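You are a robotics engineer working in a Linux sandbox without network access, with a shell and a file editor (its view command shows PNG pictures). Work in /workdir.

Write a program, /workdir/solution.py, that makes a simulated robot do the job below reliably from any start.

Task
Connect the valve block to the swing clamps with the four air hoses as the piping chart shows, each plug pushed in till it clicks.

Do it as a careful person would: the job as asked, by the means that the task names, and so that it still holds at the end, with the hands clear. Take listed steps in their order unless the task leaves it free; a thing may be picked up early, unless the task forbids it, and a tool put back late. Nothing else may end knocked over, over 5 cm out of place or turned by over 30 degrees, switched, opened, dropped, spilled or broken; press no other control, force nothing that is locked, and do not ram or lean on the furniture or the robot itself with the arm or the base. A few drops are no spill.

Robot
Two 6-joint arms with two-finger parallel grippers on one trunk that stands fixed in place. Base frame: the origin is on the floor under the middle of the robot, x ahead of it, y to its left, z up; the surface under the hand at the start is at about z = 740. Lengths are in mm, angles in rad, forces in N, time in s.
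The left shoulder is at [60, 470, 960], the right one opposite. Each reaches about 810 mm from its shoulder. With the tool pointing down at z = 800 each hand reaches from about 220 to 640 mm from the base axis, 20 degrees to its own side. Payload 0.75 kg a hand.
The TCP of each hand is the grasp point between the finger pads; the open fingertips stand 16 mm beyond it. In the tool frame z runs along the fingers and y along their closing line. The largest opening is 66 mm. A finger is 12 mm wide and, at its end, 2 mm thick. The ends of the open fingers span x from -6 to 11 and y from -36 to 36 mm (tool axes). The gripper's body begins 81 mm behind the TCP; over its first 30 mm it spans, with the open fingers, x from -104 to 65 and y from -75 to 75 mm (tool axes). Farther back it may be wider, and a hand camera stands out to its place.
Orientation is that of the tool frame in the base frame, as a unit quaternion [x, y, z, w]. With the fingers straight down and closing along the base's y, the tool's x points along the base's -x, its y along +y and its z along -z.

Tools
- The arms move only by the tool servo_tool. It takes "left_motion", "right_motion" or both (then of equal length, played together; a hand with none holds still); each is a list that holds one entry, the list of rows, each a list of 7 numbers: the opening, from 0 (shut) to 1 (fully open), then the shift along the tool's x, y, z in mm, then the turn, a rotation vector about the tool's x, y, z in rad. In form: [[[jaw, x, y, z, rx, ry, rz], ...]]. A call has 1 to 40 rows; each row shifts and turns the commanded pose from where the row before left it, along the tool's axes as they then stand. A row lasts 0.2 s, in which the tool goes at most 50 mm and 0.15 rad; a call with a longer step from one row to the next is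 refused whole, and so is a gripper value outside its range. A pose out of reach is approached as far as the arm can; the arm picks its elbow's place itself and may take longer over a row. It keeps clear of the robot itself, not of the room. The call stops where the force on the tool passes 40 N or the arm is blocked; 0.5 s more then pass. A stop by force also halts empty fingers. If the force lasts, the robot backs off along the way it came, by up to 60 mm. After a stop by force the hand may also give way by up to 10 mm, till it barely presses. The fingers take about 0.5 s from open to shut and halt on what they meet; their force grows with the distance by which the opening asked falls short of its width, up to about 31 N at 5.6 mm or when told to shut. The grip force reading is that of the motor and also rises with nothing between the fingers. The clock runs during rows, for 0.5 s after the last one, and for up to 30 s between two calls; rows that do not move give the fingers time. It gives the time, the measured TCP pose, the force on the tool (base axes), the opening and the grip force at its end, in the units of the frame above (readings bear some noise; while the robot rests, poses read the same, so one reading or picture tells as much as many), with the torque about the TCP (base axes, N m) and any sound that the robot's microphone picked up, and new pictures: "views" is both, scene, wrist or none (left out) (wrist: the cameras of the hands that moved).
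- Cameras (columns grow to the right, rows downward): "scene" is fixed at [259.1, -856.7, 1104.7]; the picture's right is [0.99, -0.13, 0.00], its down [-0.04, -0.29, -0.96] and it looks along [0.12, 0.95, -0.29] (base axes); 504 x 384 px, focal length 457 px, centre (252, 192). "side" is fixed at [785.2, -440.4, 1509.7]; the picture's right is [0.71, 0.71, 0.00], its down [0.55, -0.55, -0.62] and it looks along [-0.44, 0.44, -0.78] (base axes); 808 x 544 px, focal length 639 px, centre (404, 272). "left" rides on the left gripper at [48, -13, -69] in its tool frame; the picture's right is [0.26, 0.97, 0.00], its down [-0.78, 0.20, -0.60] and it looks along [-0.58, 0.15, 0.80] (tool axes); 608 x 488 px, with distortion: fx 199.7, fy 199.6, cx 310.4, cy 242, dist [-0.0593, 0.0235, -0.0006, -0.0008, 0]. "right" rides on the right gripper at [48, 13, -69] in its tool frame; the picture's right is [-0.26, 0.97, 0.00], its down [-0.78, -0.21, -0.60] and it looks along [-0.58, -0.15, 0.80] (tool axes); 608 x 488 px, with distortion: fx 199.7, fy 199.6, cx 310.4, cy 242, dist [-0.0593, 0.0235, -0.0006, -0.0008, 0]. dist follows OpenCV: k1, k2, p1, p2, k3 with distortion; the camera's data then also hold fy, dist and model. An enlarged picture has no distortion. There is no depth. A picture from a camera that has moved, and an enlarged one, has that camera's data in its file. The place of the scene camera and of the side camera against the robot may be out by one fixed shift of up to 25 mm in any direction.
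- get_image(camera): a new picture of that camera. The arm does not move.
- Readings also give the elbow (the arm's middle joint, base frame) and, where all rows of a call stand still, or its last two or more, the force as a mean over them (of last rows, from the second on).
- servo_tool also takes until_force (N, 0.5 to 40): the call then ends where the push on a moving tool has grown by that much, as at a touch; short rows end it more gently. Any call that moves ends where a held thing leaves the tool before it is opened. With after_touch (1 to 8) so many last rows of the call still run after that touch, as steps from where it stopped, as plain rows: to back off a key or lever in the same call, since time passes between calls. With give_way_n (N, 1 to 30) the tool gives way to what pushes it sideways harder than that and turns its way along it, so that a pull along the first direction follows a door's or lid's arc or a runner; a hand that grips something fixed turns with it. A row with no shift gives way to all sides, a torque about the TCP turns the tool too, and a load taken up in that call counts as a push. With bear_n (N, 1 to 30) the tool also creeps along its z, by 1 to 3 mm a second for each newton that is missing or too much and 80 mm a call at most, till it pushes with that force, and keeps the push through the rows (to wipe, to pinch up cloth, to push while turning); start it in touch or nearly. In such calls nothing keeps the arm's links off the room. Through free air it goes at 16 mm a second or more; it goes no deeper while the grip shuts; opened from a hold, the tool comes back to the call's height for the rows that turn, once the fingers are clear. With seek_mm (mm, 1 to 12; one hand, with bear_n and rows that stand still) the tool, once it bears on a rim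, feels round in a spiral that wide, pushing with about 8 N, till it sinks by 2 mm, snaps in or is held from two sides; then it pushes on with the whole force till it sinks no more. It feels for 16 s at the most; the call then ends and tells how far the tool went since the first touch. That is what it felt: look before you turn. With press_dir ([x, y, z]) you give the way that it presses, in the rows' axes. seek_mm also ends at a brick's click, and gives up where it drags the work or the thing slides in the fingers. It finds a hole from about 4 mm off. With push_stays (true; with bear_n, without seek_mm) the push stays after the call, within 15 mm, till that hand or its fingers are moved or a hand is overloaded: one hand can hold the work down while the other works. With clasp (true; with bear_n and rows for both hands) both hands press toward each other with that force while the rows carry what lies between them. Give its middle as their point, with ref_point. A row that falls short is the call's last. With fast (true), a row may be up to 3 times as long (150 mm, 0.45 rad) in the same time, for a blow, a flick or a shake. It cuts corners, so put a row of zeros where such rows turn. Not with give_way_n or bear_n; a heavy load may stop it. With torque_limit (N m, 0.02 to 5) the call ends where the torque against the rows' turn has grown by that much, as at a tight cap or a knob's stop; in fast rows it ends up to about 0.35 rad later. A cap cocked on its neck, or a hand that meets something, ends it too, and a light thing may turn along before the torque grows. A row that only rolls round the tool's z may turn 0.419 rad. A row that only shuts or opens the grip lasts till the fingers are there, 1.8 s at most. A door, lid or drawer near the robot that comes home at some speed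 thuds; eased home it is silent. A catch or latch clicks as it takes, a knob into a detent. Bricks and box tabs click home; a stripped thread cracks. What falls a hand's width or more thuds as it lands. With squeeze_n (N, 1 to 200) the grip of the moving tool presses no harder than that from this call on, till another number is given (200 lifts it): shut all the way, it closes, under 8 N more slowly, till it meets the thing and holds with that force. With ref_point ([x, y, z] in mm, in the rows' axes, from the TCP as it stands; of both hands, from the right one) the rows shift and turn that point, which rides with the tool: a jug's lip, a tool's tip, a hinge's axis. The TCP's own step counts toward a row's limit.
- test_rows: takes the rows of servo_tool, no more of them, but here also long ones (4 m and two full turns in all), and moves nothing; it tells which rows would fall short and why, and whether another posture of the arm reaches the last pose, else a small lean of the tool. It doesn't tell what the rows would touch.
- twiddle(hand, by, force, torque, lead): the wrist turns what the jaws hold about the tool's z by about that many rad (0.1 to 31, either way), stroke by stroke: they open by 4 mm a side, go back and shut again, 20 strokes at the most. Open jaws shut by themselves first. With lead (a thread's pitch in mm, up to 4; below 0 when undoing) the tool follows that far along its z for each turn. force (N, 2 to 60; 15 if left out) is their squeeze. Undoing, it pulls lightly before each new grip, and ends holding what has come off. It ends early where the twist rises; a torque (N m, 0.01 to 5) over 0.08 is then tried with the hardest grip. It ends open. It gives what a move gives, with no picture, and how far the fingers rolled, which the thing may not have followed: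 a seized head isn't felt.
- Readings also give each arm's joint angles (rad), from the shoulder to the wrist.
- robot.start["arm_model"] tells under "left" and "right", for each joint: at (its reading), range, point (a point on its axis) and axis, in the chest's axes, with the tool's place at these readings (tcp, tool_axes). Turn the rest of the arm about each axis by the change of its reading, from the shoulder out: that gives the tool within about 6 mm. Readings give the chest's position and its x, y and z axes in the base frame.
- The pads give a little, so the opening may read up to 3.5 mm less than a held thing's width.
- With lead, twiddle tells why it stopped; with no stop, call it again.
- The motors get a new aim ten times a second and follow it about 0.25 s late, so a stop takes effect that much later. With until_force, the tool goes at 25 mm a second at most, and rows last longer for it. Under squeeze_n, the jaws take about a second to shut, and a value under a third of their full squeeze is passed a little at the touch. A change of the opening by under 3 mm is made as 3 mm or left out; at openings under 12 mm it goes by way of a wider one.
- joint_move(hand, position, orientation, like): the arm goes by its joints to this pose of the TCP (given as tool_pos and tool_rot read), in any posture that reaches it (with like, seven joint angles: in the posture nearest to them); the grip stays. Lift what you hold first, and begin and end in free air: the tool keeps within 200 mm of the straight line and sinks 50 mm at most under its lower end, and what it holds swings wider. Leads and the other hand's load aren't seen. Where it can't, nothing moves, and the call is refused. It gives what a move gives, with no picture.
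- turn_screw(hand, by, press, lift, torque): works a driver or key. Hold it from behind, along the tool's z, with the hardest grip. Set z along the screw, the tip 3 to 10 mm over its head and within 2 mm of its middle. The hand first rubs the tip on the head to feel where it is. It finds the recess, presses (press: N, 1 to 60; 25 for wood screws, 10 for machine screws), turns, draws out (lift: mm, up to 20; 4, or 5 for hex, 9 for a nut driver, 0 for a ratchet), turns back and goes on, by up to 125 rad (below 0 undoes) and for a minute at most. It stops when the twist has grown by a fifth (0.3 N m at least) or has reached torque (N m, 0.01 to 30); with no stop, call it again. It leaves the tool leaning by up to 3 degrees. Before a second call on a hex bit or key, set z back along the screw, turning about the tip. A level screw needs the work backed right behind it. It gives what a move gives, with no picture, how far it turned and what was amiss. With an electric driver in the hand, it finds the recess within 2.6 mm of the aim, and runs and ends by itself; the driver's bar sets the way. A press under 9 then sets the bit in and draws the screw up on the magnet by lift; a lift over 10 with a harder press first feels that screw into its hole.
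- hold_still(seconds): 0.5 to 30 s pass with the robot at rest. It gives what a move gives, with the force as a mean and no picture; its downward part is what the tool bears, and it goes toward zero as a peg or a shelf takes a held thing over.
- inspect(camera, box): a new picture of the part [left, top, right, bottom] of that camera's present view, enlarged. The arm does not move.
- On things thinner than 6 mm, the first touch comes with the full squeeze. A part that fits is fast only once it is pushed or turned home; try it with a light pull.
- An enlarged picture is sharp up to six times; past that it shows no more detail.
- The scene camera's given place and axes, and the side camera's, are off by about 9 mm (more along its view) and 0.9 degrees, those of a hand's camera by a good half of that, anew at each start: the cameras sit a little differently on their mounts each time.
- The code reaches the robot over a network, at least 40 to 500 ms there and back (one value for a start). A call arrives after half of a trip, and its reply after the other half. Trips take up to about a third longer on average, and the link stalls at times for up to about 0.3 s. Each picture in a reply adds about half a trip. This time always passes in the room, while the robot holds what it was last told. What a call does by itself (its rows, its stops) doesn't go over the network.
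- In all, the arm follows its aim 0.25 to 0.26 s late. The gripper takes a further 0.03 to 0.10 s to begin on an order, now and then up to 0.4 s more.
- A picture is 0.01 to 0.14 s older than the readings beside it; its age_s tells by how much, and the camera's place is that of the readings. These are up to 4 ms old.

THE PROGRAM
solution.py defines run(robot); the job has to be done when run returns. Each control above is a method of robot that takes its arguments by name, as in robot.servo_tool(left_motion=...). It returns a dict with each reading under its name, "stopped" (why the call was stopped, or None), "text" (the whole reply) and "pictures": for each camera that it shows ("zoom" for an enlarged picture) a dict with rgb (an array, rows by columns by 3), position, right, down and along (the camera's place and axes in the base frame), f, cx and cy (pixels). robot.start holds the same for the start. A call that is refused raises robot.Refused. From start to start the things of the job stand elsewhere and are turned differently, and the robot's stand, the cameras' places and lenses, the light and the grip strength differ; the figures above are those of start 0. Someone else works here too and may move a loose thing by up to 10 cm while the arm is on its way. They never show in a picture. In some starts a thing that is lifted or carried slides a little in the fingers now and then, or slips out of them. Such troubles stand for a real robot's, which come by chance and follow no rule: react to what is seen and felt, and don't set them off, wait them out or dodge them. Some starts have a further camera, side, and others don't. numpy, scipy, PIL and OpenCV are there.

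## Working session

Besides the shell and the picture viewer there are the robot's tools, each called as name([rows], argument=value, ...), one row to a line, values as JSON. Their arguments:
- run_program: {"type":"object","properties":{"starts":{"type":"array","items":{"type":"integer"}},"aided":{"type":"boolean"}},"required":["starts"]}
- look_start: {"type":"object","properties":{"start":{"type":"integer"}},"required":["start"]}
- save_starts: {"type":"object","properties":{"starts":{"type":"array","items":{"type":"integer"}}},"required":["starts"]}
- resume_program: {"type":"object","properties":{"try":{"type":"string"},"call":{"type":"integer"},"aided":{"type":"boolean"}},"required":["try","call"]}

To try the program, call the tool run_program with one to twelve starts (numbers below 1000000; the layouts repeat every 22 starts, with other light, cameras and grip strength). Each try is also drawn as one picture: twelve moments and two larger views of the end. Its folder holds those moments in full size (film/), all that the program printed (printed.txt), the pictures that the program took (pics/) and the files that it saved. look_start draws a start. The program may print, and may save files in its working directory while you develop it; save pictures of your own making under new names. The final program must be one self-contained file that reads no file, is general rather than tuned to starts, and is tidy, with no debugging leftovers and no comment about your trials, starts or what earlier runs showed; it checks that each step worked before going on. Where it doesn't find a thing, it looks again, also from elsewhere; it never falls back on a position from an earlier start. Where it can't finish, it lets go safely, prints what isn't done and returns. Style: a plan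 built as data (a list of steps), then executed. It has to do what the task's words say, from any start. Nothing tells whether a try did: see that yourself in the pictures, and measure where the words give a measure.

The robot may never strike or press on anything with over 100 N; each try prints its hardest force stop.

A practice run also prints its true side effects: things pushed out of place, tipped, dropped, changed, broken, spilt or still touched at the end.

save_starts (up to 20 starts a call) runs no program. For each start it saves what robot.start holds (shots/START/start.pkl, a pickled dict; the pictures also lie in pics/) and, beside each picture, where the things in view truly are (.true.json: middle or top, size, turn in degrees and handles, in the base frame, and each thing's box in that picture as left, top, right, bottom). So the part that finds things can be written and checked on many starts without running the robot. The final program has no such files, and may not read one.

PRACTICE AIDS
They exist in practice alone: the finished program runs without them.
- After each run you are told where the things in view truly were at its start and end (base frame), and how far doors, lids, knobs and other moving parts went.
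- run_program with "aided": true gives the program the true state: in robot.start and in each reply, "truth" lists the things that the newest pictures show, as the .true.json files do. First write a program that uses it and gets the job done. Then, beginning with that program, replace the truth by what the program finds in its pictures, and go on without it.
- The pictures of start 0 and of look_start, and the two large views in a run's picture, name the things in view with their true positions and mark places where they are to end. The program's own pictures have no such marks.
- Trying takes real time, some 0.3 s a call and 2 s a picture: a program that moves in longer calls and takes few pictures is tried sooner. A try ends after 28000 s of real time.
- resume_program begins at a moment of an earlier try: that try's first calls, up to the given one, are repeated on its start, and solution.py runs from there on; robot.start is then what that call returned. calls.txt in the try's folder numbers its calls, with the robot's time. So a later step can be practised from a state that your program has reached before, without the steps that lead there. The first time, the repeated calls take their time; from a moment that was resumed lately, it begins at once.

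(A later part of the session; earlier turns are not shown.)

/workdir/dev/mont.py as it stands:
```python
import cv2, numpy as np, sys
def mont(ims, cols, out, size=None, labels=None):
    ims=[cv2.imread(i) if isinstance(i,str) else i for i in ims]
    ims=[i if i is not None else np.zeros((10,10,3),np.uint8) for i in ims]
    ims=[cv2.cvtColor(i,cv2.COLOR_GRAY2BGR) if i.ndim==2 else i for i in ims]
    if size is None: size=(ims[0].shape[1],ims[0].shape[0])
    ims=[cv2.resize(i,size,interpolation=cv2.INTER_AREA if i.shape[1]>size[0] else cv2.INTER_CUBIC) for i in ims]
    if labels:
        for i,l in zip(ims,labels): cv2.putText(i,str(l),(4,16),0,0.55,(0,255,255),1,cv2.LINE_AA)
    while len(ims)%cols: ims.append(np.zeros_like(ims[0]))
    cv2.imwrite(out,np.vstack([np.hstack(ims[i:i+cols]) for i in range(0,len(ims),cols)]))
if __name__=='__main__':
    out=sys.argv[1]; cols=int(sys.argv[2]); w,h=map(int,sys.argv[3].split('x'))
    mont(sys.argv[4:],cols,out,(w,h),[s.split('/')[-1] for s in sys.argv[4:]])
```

View /workdir/v/a.png

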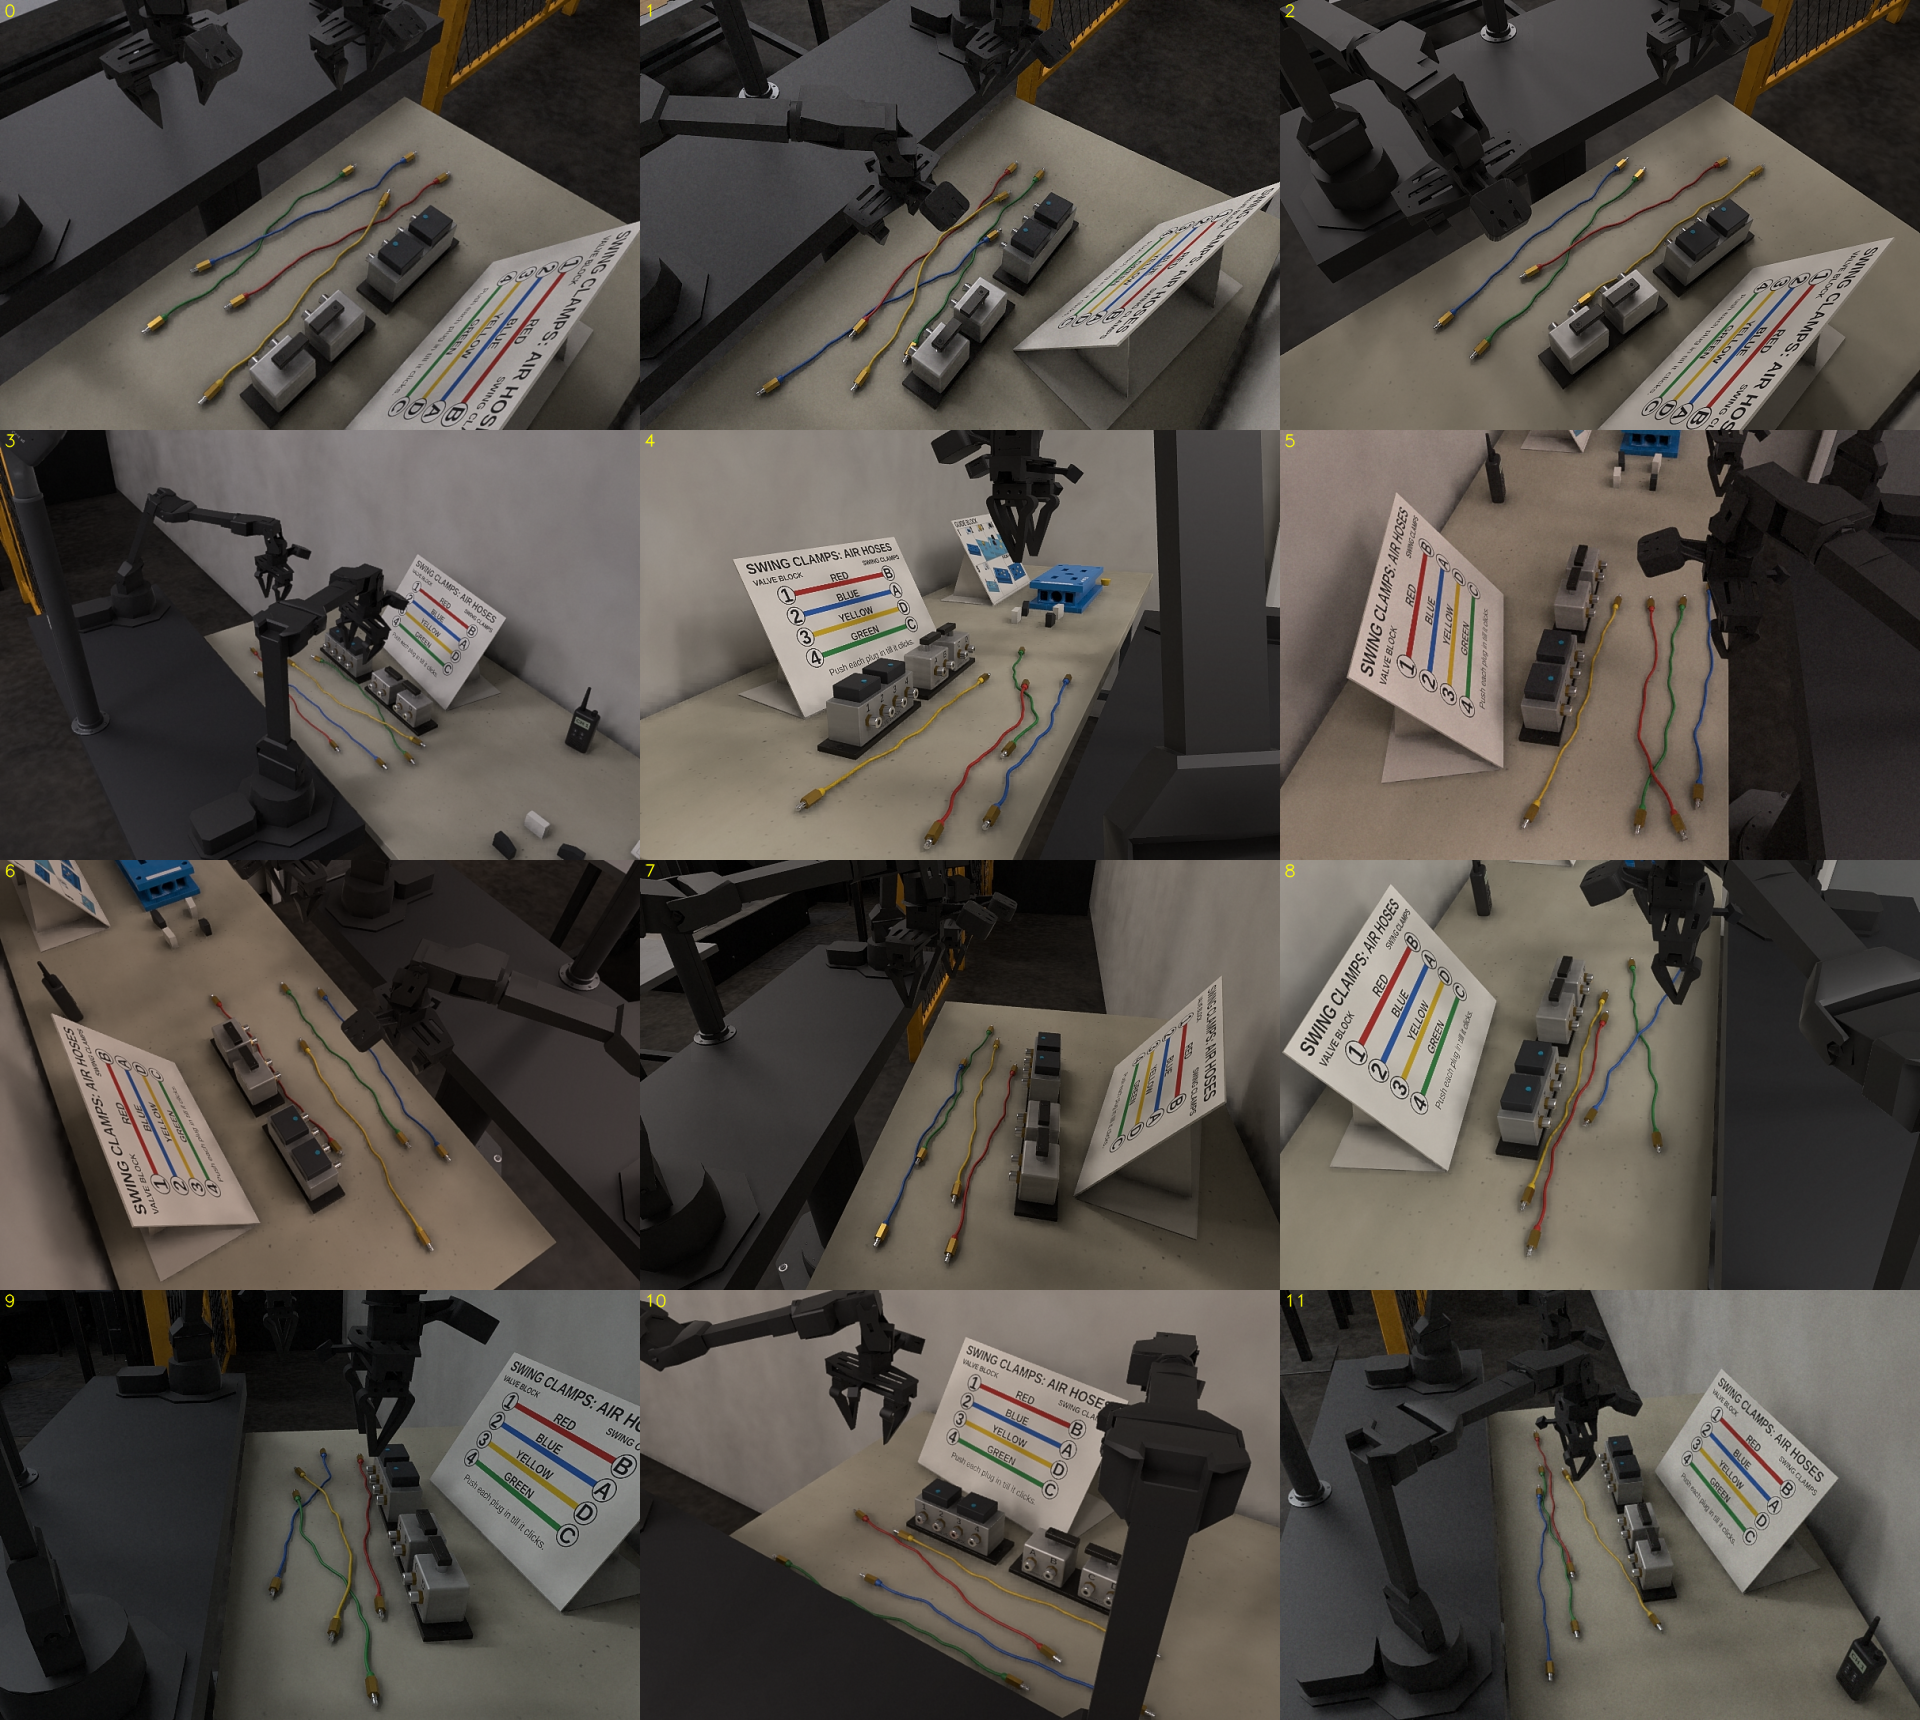

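View /workdir/v/b.png

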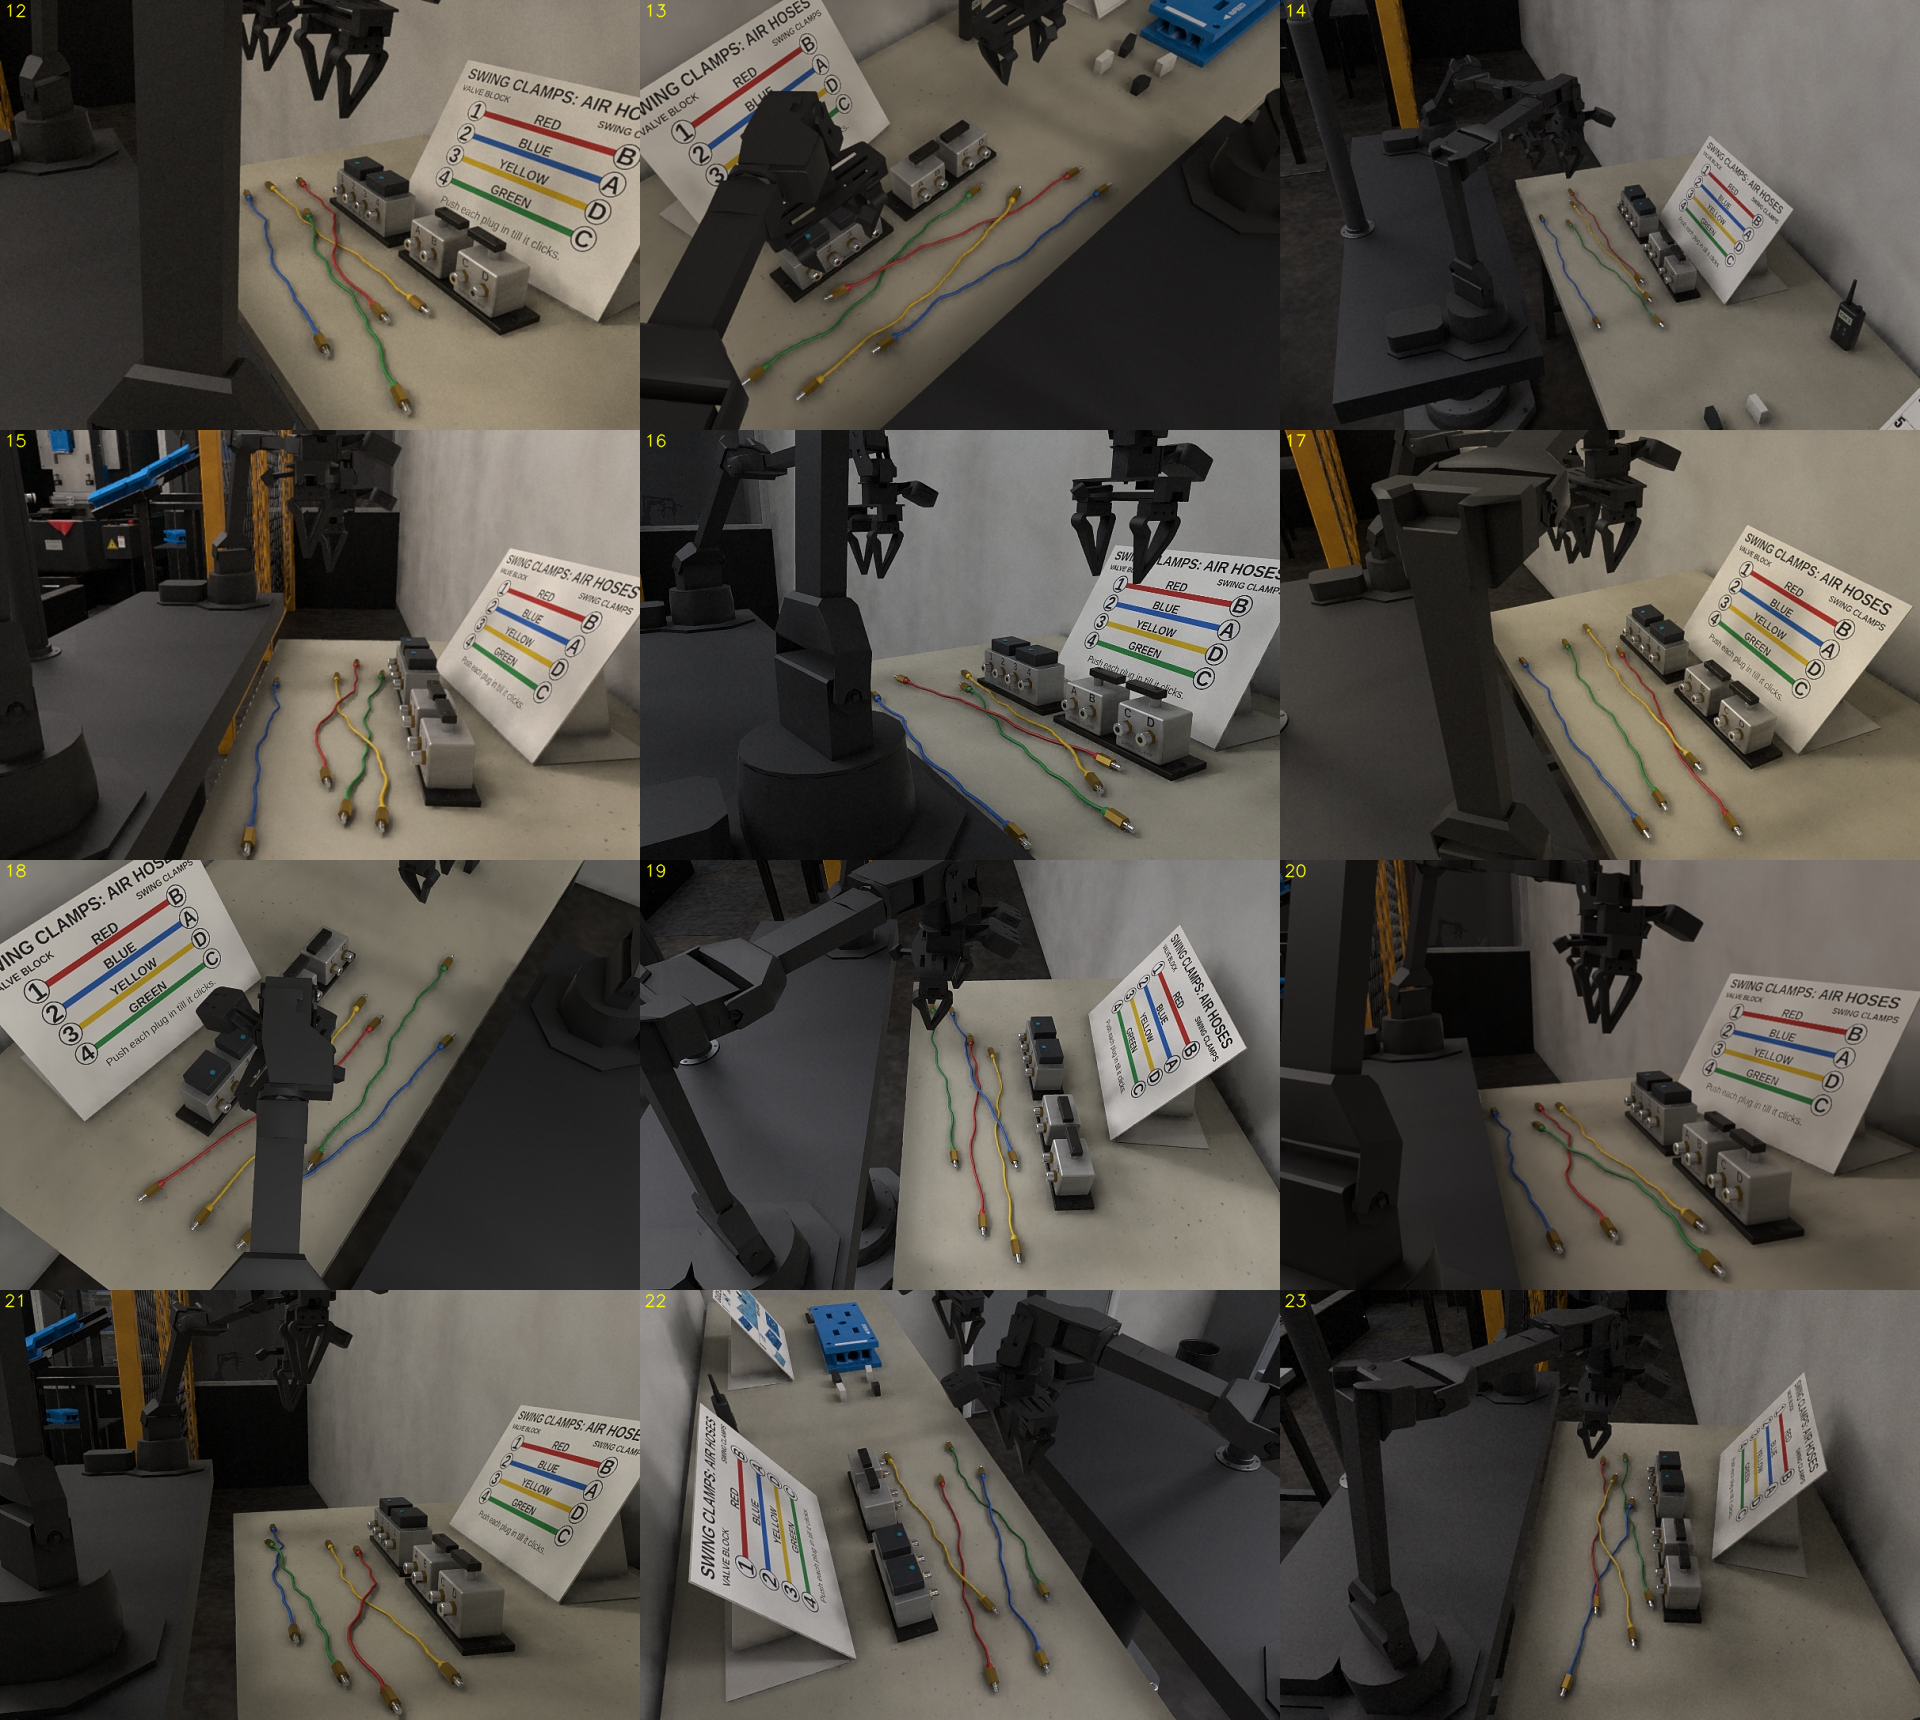

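View /workdir/v/c.png

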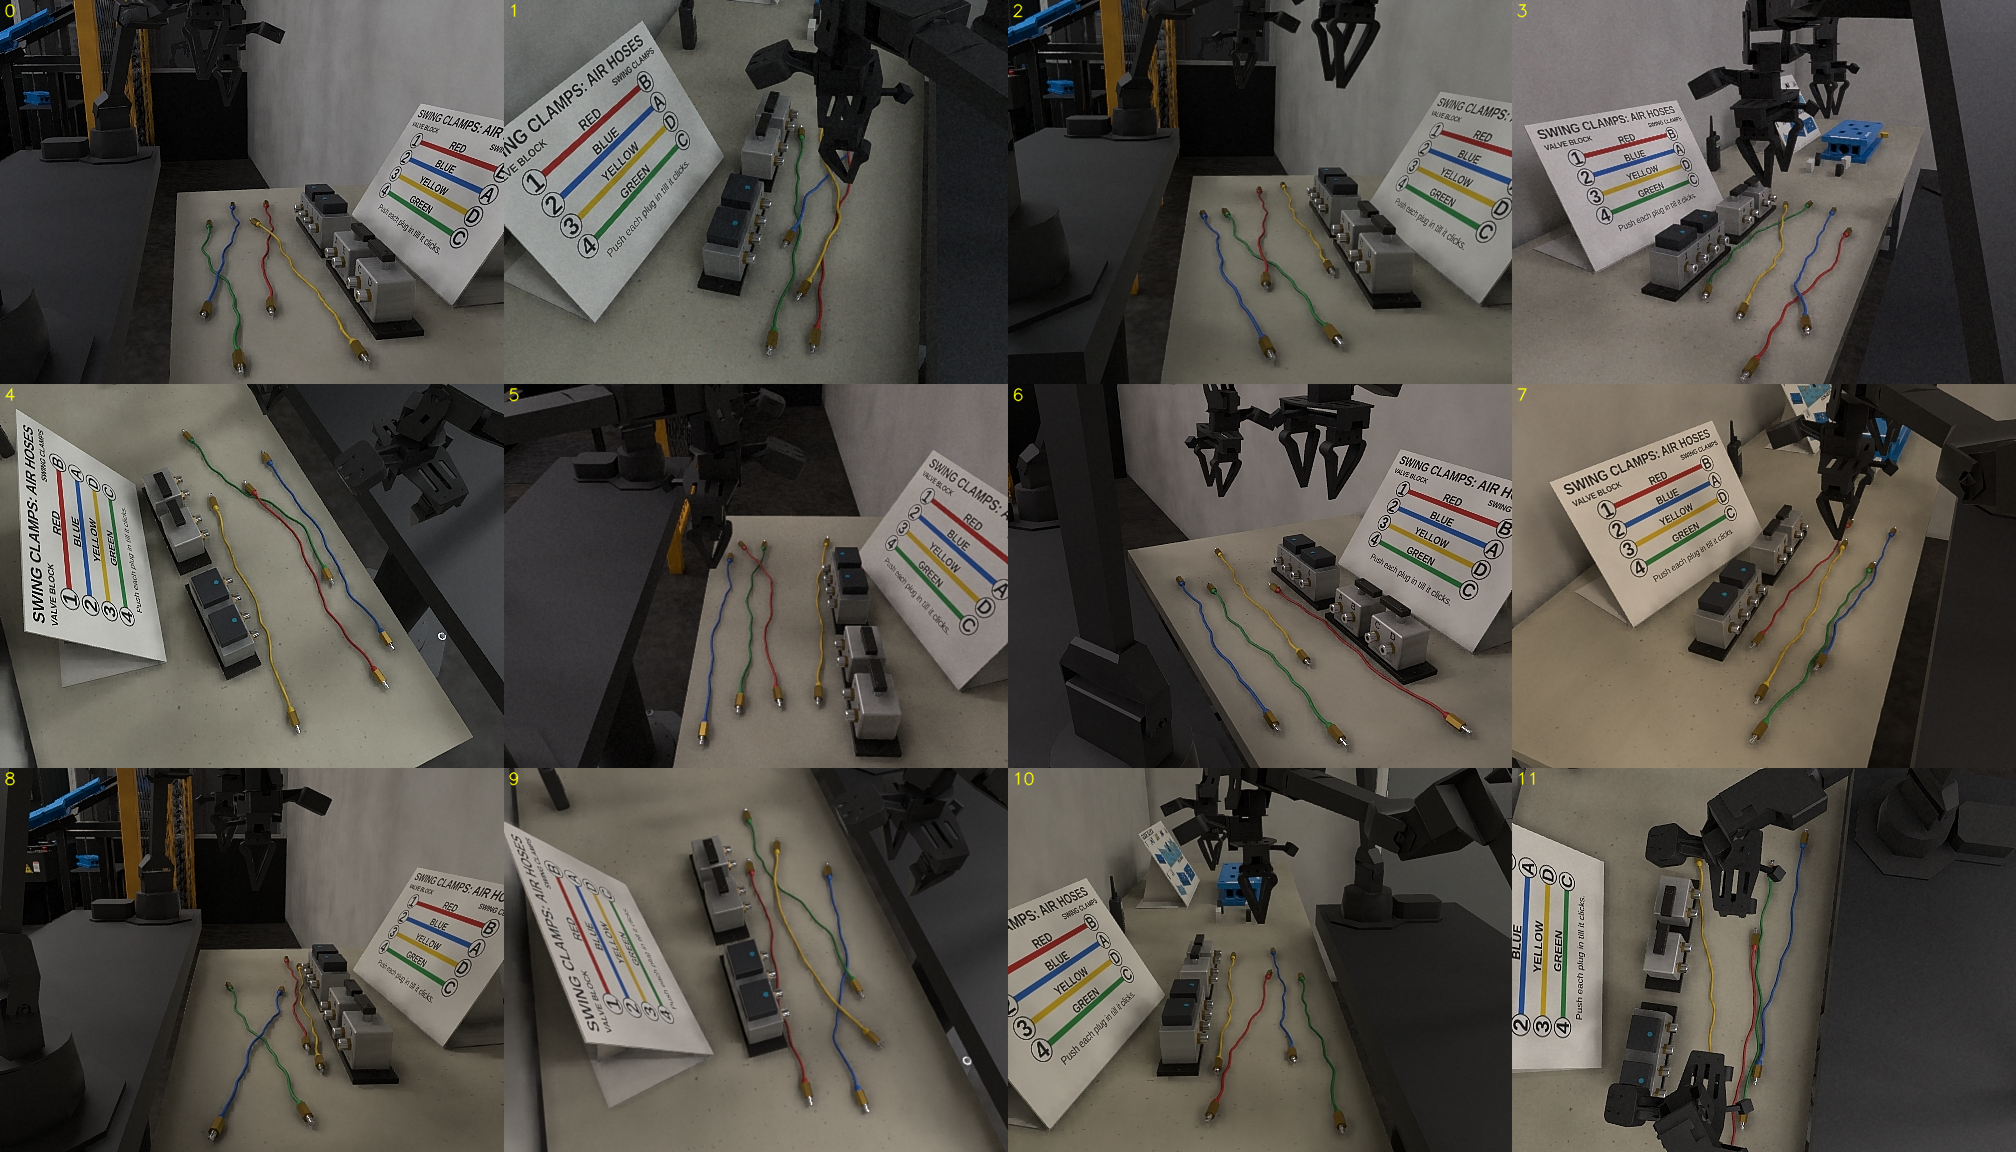

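```bash
cd /workdir; python3 -c "
import json,glob,pickle
import numpy as np
names=set()
for s in range(24):
    T={}
    for f in glob.glob(f'shots/{s}/pics/*.true.json'):
        for t in json.load(open(f))['things']:
            T[(t['name'],tuple(t['centre']))]=t; names.add(t['name'])
    d=pickle.load(open(f'shots/{s}/start.pkl','rb'))
    print(s,d['left_tool_pos'],d['right_tool_pos'],d['chest position'],list(d['pictures']))
    print('    ',' '.join(f\"{k[0][0]}({k[1][0]:.0f},{k[1][1]:.0f},{k[1][2]:.0f})\" for k in sorted(T,key=lambda k:(k[0],k[1][1])) if 'plug' in k[0]))
print(names)
"
python3 -c "
import sys; sys.path.insert(0,'dev')
from mont import *
mont([f'shots/{i}/pics/000_{c}.png' for i in range(1,7) for c in ('left','right')],4,'v/a.png',(500,400))
"
```

```text
0 [345.5, 74.1, 1036.9] [290.8, -202.1, 1100.6] [0.1, -0.1, 960.0] ['scene', 'right', 'left', 'side']
     b(281,-242,747) b(371,239,747) g(317,-368,747) g(306,118,747) r(381,-244,747) r(458,240,747) y(475,-371,747) y(410,114,747)
1 [327.4, 134.6, 1031.4] [378.0, -176.5, 991.5] [-0.1, -0.1, 960.0] ['scene', 'right', 'left', 'side']
     b(289,-427,747) b(405,49,747) g(434,-241,747) g(392,248,747) r(332,-261,747) r(331,229,747) y(400,-329,747) y(363,148,747)
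2 [349.5, 48.6, 1024.9] [440.3, -393.9, 1062.4] [-0.2, -0.1, 960.0] ['scene', 'right', 'left', 'side']
     b(351,-481,747) b(266,2,747) g(436,-460,747) g(314,13,747) r(367,-310,747) r(402,180,747) y(476,-270,747) y(468,221,747)
3 [347.1, 66.3, 989.5] [363.9, -309.6, 1019.6] [0.1, 0.0, 960.2] ['scene', 'right', 'left', 'side']
     b(365,-422,747) b(286,58,747) g(436,-445,747) g(473,36,747) r(302,-310,747) r(326,179,747) y(491,-413,747) y(392,65,747)
4 [276.5, 85.6, 1061.4] [360.0, -211.7, 1041.3] [0.0, -0.0, 960.0] ['scene', 'right', 'left', 'side']
     b(291,-305,747) b(275,186,747) g(431,-442,747) g(309,21,747) r(361,-243,747) r(324,244,747) y(449,-243,747) y(500,245,747)
5 [338.2, 101.3, 1024.5] [350.3, -227.5, 1053.5] [-0.0, 0.1, 960.0] ['scene', 'right', 'left', 'side']
     b(320,-309,747) b(327,182,747) g(375,-251,747) g(412,237,747) r(441,-236,747) r(354,236,747) y(511,-232,747) y(576,255,747)
6 [349.5, 46.6, 989.3] [368.3, -284.2, 1073.0] [0.0, -0.0, 960.1] ['scene', 'right', 'left', 'side']
     b(280,-333,747) b(296,157,747) g(349,-397,747) g(347,94,747) r(516,-450,747) r(472,39,747) y(399,-217,747) y(432,273,747)
7 [342.3, 86.2, 1012.3] [325.3, -138.0, 1056.9] [-0.1, 0.0, 960.0] ['scene', 'right', 'left', 'side']
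     b(308,-371,747) b(348,119,747) g(326,-198,747) g(391,289,747) r(421,-376,747) r(472,113,747) y(407,-269,747) y(417,222,747)
8 [272.2, 98.9, 1070.8] [323.3, -142.4, 1028.8] [0.2, 0.0, 959.9] ['scene', 'right', 'left', 'side']
     b(259,-391,747) b(390,82,747) g(377,-365,747) g(272,114,747) r(408,-173,747) r(430,318,747) y(419,-239,747) y(457,251,747)
9 [285.6, 43.8, 1060.5] [372.8, -317.0, 1049.7] [0.1, -0.0, 959.8] ['scene', 'right', 'left', 'side']
     b(255,-217,747) b(370,252,747) g(375,-419,747) g(299,59,747) r(411,-274,747) r(453,215,747) y(338,-314,747) y(310,159,747)
10 [350.1, 45.1, 1023.0] [454.6, -361.8, 1015.3] [0.1, -0.1, 960.0] ['scene', 'right', 'left', 'side']
     b(311,-458,747) b(298,33,747) g(251,-290,747) g(244,201,747) r(328,-307,747) r(429,173,747) y(420,-430,747) y(429,61,747)
11 [342.8, 84.1, 990.5] [342.7, -239.5, 1036.1] [0.2, -0.2, 960.1] ['scene', 'right', 'left', 'side']
     b(257,-467,747) b(288,23,747) g(315,-384,747) g(302,106,747) r(328,-236,747) r(304,255,747) y(471,-396,747) y(360,82,747)
12 [365.9, 202.1, 1037.5] [323.4, -142.7, 1053.6] [-0.0, -0.0, 959.8] ['scene', 'right', 'left', 'side']
     b(293,-160,747) b(377,323,747) g(327,-285,747) g(444,192,747) r(394,-135,747) r(498,337,747) y(452,-144,747) y(433,345,747)
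13 [321.5, 147.8, 1011.5] [359.4, -212.6, 1058.4] [-0.0, 0.3, 960.1] ['scene', 'right', 'left', 'side']
     b(259,-366,747) b(301,123,747) g(423,-195,747) g(396,291,747) r(324,-361,747) r(423,120,747) y(363,-242,747) y(323,247,747)
14 [287.4, -20.0, 988.7] [318.5, -271.2, 1096.2] [-0.1, -0.0, 959.9] ['scene', 'right', 'left', 'side']
     b(342,-456,747) b(314,34,747) g(488,-498,747) g(387,-17,747) r(501,-330,747) r(441,158,747) y(495,-406,747) y(427,80,747)
15 [334.1, 116.0, 990.8] [307.3, -175.0, 1056.7] [0.1, -0.0, 959.9] ['scene', 'right', 'left', 'side']
     b(250,-377,747) b(219,113,747) g(358,-316,747) g(436,168,747) r(332,-240,747) r(384,240,747) y(402,-330,747) y(341,150,747)
16 [287.6, -8.6, 989.5] [437.0, -399.6, 1017.0] [-0.0, -0.1, 959.9] ['scene', 'right', 'left', 'side']
     b(263,-446,747) b(297,44,747) g(377,-480,747) g(466,2,747) r(470,-370,747) r(382,113,747) y(413,-403,747) y(510,76,747)
17 [348.0, 59.7, 1023.5] [292.1, -200.5, 1113.6] [-0.0, -0.1, 960.0] ['scene', 'right', 'left', 'side']
     b(284,-365,747) b(264,126,747) g(335,-334,747) g(378,155,747) r(408,-418,747) r(477,68,747) y(429,-289,747) y(453,201,747)
18 [352.7, 4.6, 988.7] [360.7, -384.0, 1045.3] [0.1, -0.0, 960.1] ['scene', 'right', 'left', 'side']
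     b(263,-354,747) b(353,128,747) g(346,-522,747) g(338,-31,747) r(392,-318,747) r(524,153,747) y(439,-345,747) y(431,144,747)
19 [350.0, 45.4, 989.4] [305.7, -178.0, 1069.9] [0.0, 0.1, 959.8] ['scene', 'right', 'left', 'side']
     b(448,-233,747) b(339,244,747) g(334,-228,747) g(287,261,747) r(379,-365,747) r(383,125,747) y(431,-413,747) y(431,76,747)
20 [380.7, 170.9, 991.3] [324.2, -139.0, 991.8] [0.1, -0.0, 960.0] ['scene', 'right', 'left', 'side']
     b(238,-230,747) b(212,261,747) g(393,-318,747) g(282,155,747) r(307,-221,747) r(302,264,747) y(413,-231,747) y(343,255,747)
21 [348.3, 54.8, 1030.7] [341.4, -242.4, 1088.3] [-0.1, 0.0, 960.1] ['scene', 'right', 'left', 'side']
     b(308,-307,747) b(317,183,747) g(350,-413,747) g(301,76,747) r(393,-473,747) r(465,1,747) y(475,-439,747) y(418,47,747)
22 [349.8, 45.4, 1011.7] [345.0, -236.4, 1078.2] [-0.1, 0.1, 960.1] ['scene', 'right', 'left', 'side']
     b(281,-242,747) b(371,239,747) g(317,-368,747) g(306,118,747) r(381,-244,747) r(458,240,747) y(475,-371,747) y(410,114,747)
23 [329.0, 128.5, 990.8] [325.0, -138.8, 1037.1] [0.1, -0.1, 960.0] ['scene', 'right', 'left', 'side']
     b(289,-427,747) b(405,49,747) g(434,-241,747) g(392,248,747) r(332,-261,747) r(331,229,747) y(400,-329,747) y(363,148,747)
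{'green air hose', 'red air hose', 'green hose plug', 'red hose plug', 'blue hose plug', 'blue air hose', 'piping chart', 'yellow air hose', 'yellow hose plug'}
```

View /workdir/v/a.png

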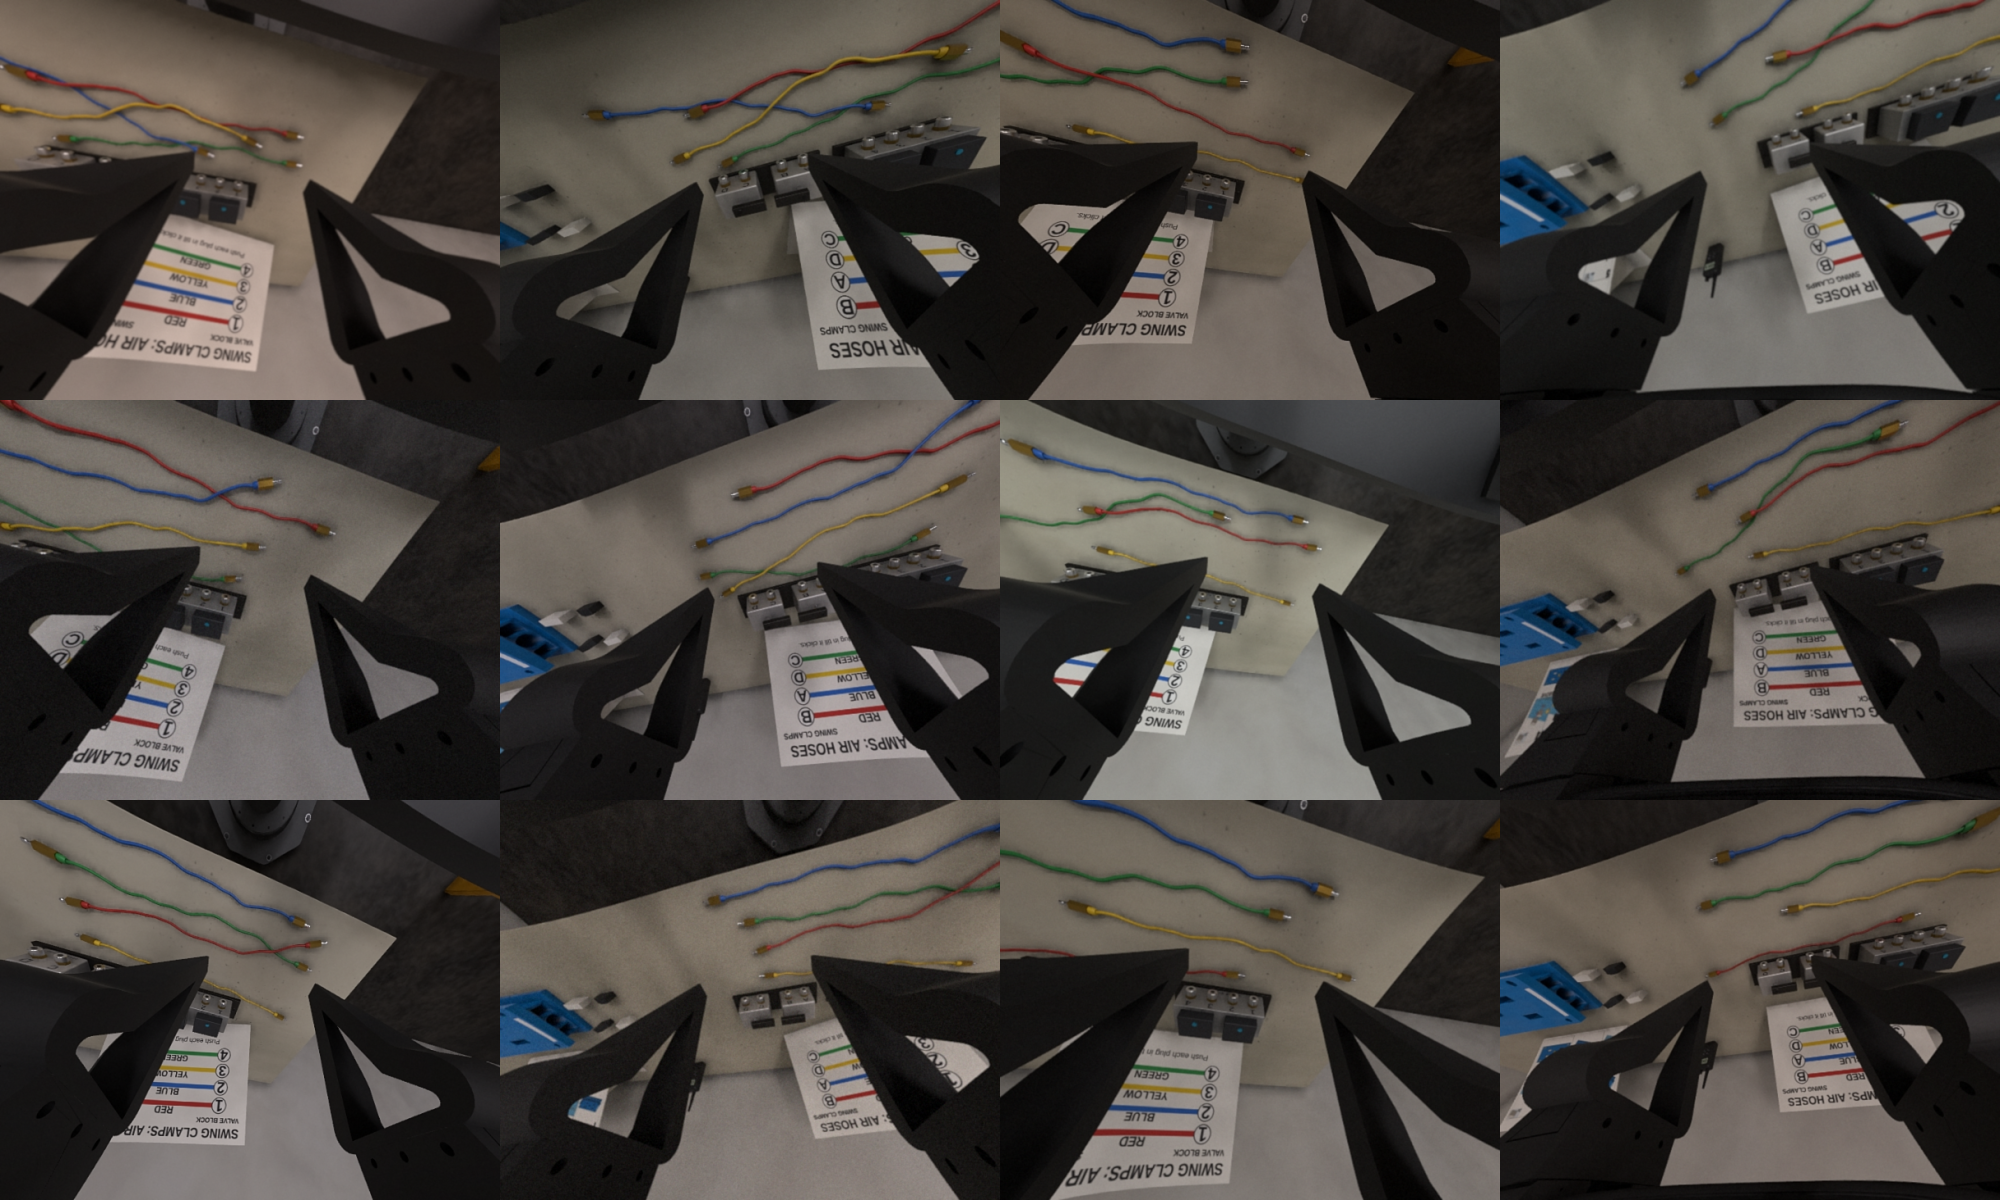

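```bash
cd /workdir; cat > dev/base.py <<'E'
import numpy as np, cv2, pickle, os, time
from scipy.spatial.transform import Rotation as Rot
np.set_printoptions(precision=2,suppress=True,linewidth=160)
DOWN=np.diag([-1.,1,-1])
def Rz(a): return Rot.from_euler('z',a,degrees=True).as_matrix()
def Ry(a): return Rot.from_euler('y',a,degrees=True).as_matrix()
def Rx(a): return Rot.from_euler('x',a,degrees=True).as_matrix()
class Arm:
    def __init__(s,robot,side):
        s.r=robot; s.side=side; s.read(robot.start); s.cp=s.p.copy(); s.cR=s.R.copy(); s.jaw=1.0
    def read(s,d):
        s.d=d; s.p=np.array(d[s.side+'_tool_pos']); s.R=Rot.from_quat(d[s.side+'_tool_rot']).as_matrix()
        s.f=np.array(d[s.side+'_ft_force']); s.w=d[s.side+'_grip_width']
    def rows(s,p,R,step=30,turn=0.12,n=None):
        rv=Rot.from_matrix(s.cR.T@R).as_rotvec(); dp=np.array(p)-s.cp
        n=n or int(max(1,np.ceil(np.linalg.norm(dp)/step),np.ceil(np.linalg.norm(rv)/turn)))
        out=[]; Rc=s.cR.copy()
        for i in range(n):
            out.append([s.jaw,*map(float,Rc.T@dp/n),*map(float,rv/n)]); Rc=Rc@Rot.from_rotvec(rv/n).as_matrix()
        s.cp=np.array(p,float); s.cR=R.copy()
        return out
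    def go(s,p,R=None,jaw=None,step=30,wait=0,show=True,**k):
        if jaw is not None: s.jaw=jaw
        rows=s.rows(p,s.cR if R is None else R,step)+[[s.jaw,0,0,0,0,0,0]]*wait
        t0=time.time()
        d=s.r.servo_tool(**{s.side+'_motion':[rows]},**k); s.read(d)
        if show: print(s.side,'t',d['t'],'cmd',s.cp,'err',s.p-s.cp,'rot',np.degrees(Rot.from_matrix(s.R@s.cR.T).as_rotvec()),'f',s.f,'w',s.w,d['stopped'],'real %.1f'%(time.time()-t0))
        return d
LOG=[]
def keep(name,d):
    LOG.append((name,d))
def dump(name='log.pkl'):
    pickle.dump(LOG,open(name,'wb'))
E
cat > dev/e1.py <<'E'
def run(robot):
    print(os.getcwd(), os.path.exists('/workdir/dev'), [a for a in dir(robot) if not a.startswith('_')])
    L=Arm(robot,'left'); R=Arm(robot,'right')
    R.go([300,-400,1000],DOWN)
    for i,p in enumerate([[400,30,900],[440,30,840],[460,30,800]]):
        d=L.go(p,DOWN,views='wrist'); keep('v%d'%i,d)
        if i==0: print(d['text']); print(d.keys())
    t=time.time()
    z=robot.inspect(camera='left',box=[230,150,390,280]); keep('z',z); print(z['text'],time.time()-t)
    print({k:(v if k!='rgb' else v.shape) for k,v in z['pictures']['zoom'].items()})
    z=robot.inspect(camera='left',box=[280,190,340,240]); keep('z',z)
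    print({k:(v if k!='rgb' else v.shape) for k,v in z['pictures']['zoom'].items()})
    for j in range(3): L.go(L.cp)
    for j in range(6): L.go(L.cp+[0,1,0])
    for j in range(6): L.go(L.cp+[0,-1,0])
    for j in range(6): L.go(L.cp+[0,0,1])
    for j in range(6): L.go(L.cp+[0,0,-1])
    for j in range(6): L.go(L.cp+[1,0,0])
    for j in range(6): L.go(L.cp+[-1,0,0])
    keep('shut',L.go(L.cp,jaw=0,wait=3,views='wrist'))
    keep('q',L.go(L.cp,jaw=0.25,wait=3,views='wrist'))
    L.go([350,250,950],jaw=1)
    for i,p in enumerate([[380,-200,900],[420,-200,840],[440,-200,800]]):
        d=R.go(p,DOWN,views='both'); keep('r%d'%i,d)
    z=robot.inspect(camera='right',box=[200,120,420,290]); keep('z',z)
    dump()
E
cat dev/base.py dev/e1.py > solution.py
```

```text
(no output)
```

run_program(starts=[0])

```text
start 0: the program ran to its end; ended at 48 s after 52 calls; force stops 0; side effects: none; picture: runs/004_start0/film.png
truly, at the start (base frame, mm): red air hose middle [419.0, -2.0, 743.0]; red hose plug middle [458.0, 240.0, 747.0], turned 63.0 degrees; red hose plug middle [381.0, -244.0, 747.0], turned 33.0 degrees; blue air hose middle [336.0, -2.0, 745.0]; blue hose plug middle [371.0, 239.0, 747.0], turned 44.0 degrees; blue hose plug middle [281.0, -242.0, 747.0], turned -95.0 degrees; yellow air hose middle [452.0, -127.0, 744.0]; yellow hose plug middle [410.0, 114.0, 747.0], turned -71.0 degrees; yellow hose plug middle [475.0, -371.0, 747.0], turned 70.0 degrees; green air hose middle [310.0, -125.0, 743.0]; green hose plug middle [306.0, 118.0, 747.0], turned -174.0 degrees; green hose plug middle [317.0, -368.0, 747.0], turned 158.0 degrees
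truly, at the end (base frame, mm): red air hose middle [419.0, -2.0, 743.0]; red hose plug middle [458.0, 240.0, 747.0], turned 63.0 degrees; red hose plug middle [381.0, -244.0, 747.0], turned 33.0 degrees; blue air hose middle [336.0, -2.0, 745.0]; blue hose plug middle [371.0, 239.0, 747.0], turned 44.0 degrees; blue hose plug middle [281.0, -242.0, 747.0], turned -95.0 degrees; yellow air hose middle [452.0, -127.0, 744.0]; yellow hose plug middle [410.0, 114.0, 747.0], turned -71.0 degrees; yellow hose plug middle [475.0, -371.0, 747.0], turned 70.0 degrees; green air hose middle [310.0, -125.0, 743.0]; green hose plug middle [306.0, 118.0, 747.0], turned -174.0 degrees; green hose plug middle [317.0, -368.0, 747.0], turned 158.0 degrees; piping chart middle [749.0, -70.0, 873.0], turned -89.0 degrees
.0 None real 0.8
left t 26.5 cmd [460.  30. 802.] err [ 0.2  0.1 -0.4] rot [0.23 0.34 0.11] f [-9.6 10.4 -1. ] w 66.0 None real 0.5
left t 27.3 cmd [460.  30. 801.] err [ 0.7 -0.6  0.5] rot [0.   0.11 0.11] f [-4.   3.7  1.4] w 66.0 None real 0.5
left t 28.1 cmd [460.  30. 800.] err [ 1.3 -1.2  0.5] rot [-0.23 -0.11  0.11] f [ 3.8 -5.1  1.4] w 66.0 None real 1.0
left t 28.9 cmd [461.  30. 800.] err [-0.2 -0.5  1.1] rot [0.   0.11 0.11] f [-11.2  11.3   1. ] w 66.0 None real 0.7
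left t 29.7 cmd [462.  30. 800.] err [-1.1 -0.5  1.1] rot [0.   0.11 0.11] f [-8.7  9.2  0.9] w 66.0 None real 0.7
left t 30.5 cmd [463.  30. 800.] err [-1.6 -1.   1.5] rot [0.   0.11 0.11] f [-10.6  11.1   1.2] w 66.0 None real 0.7
left t 31.3 cmd [464.  30. 800.] err [-2.5 -1.1  1.5] rot [0.   0.11 0.11] f [-11.1  11.3   1.3] w 66.0 None real 0.7
left t 32.1 cmd [465.  30. 800.] err [-2.5 -2.3  1.3] rot [0.   0.11 0.11] f [-11.3  11.3   1.1] w 66.0 None real 0.6
left t 32.9 cmd [466.  30. 800.] err [-3.  -2.1  1.2] rot [0.   0.11 0.11] f [-11.   10.7   0.3] w 66.0 None real 0.8
left t 33.7 cmd [465.  30. 800.] err [-1.7 -2.3  1. ] rot [0.   0.11 0.11] f [-11.2  11.3   0.3] w 66.0 None real 1.3
left t 34.5 cmd [464.  30. 800.] err [ 0.  -3.   0.1] rot [-0.23  0.    0.11] f [ 4.6 -5.2  1.5] w 66.0 None real 0.8
left t 35.2 cmd [463.  30. 800.] err [ -2.1   0.4 -10.3] rot [0.57 0.69 0.11] f [ 10.6 -11.6  -1.7] w 66.0 None real 0.6
left t 36.0 cmd [462.  30. 800.] err [ -2.1   1.8 -12.3] rot [0.8  0.8  0.11] f [ 12.5 -13.6  -3.5] w 66.0 None real 0.6
left t 36.8 cmd [461.  30. 800.] err [ -1.2   1.9 -12.3] rot [0.8  0.8  0.11] f [ 6.8 -7.6 -3. ] w 66.0 None real 0.7
left t 37.6 cmd [460.  30. 800.] err [ -0.6   2.1 -13.3] rot [0.8  0.8  0.11] f [ 12.9 -13.3  -1.4] w 66.0 None real 0.7
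left t 39.4 cmd [460.  30. 800.] err [ -1.    1.8 -12.8] rot [0.69 0.92 0.11] f [ 6.  -5.9 -2.6] w 0.0 None real 2.5
left t 41.0 cmd [460.  30. 800.] err [ -1.8   2.6 -12.2] rot [0.92 1.15 0.23] f [-1.1  2.1 -2. ] w 16.0 None real 2.4
left t 43.7 cmd [350. 250. 950.] err [ 0.3 -2.2 -0.5] rot [-0.46  0.23  0.  ] f [ 4.8 -4.3  0.3] w 65.9 None real 2.5
right t 45.9 cmd [ 380. -200.  900.] err [-3.1 -2.1  0.9] rot [0.11 0.57 0.  ] f [-2.8 -4.4  0. ] w 66.0 None real 3.3
right t 47.2 cmd [ 420. -200.  840.] err [-4.   1.3  0.2] rot [-0.11  0.69  0.  ] f [-5.  -3.4  0.8] w 66.0 None real 2.3
right t 48.2 cmd [ 440. -200.  800.] err [-4.1  1.5  1.3] rot [0.   0.69 0.  ] f [-5.8 -3.7  1.7] w 66.0 None real 2.0
```

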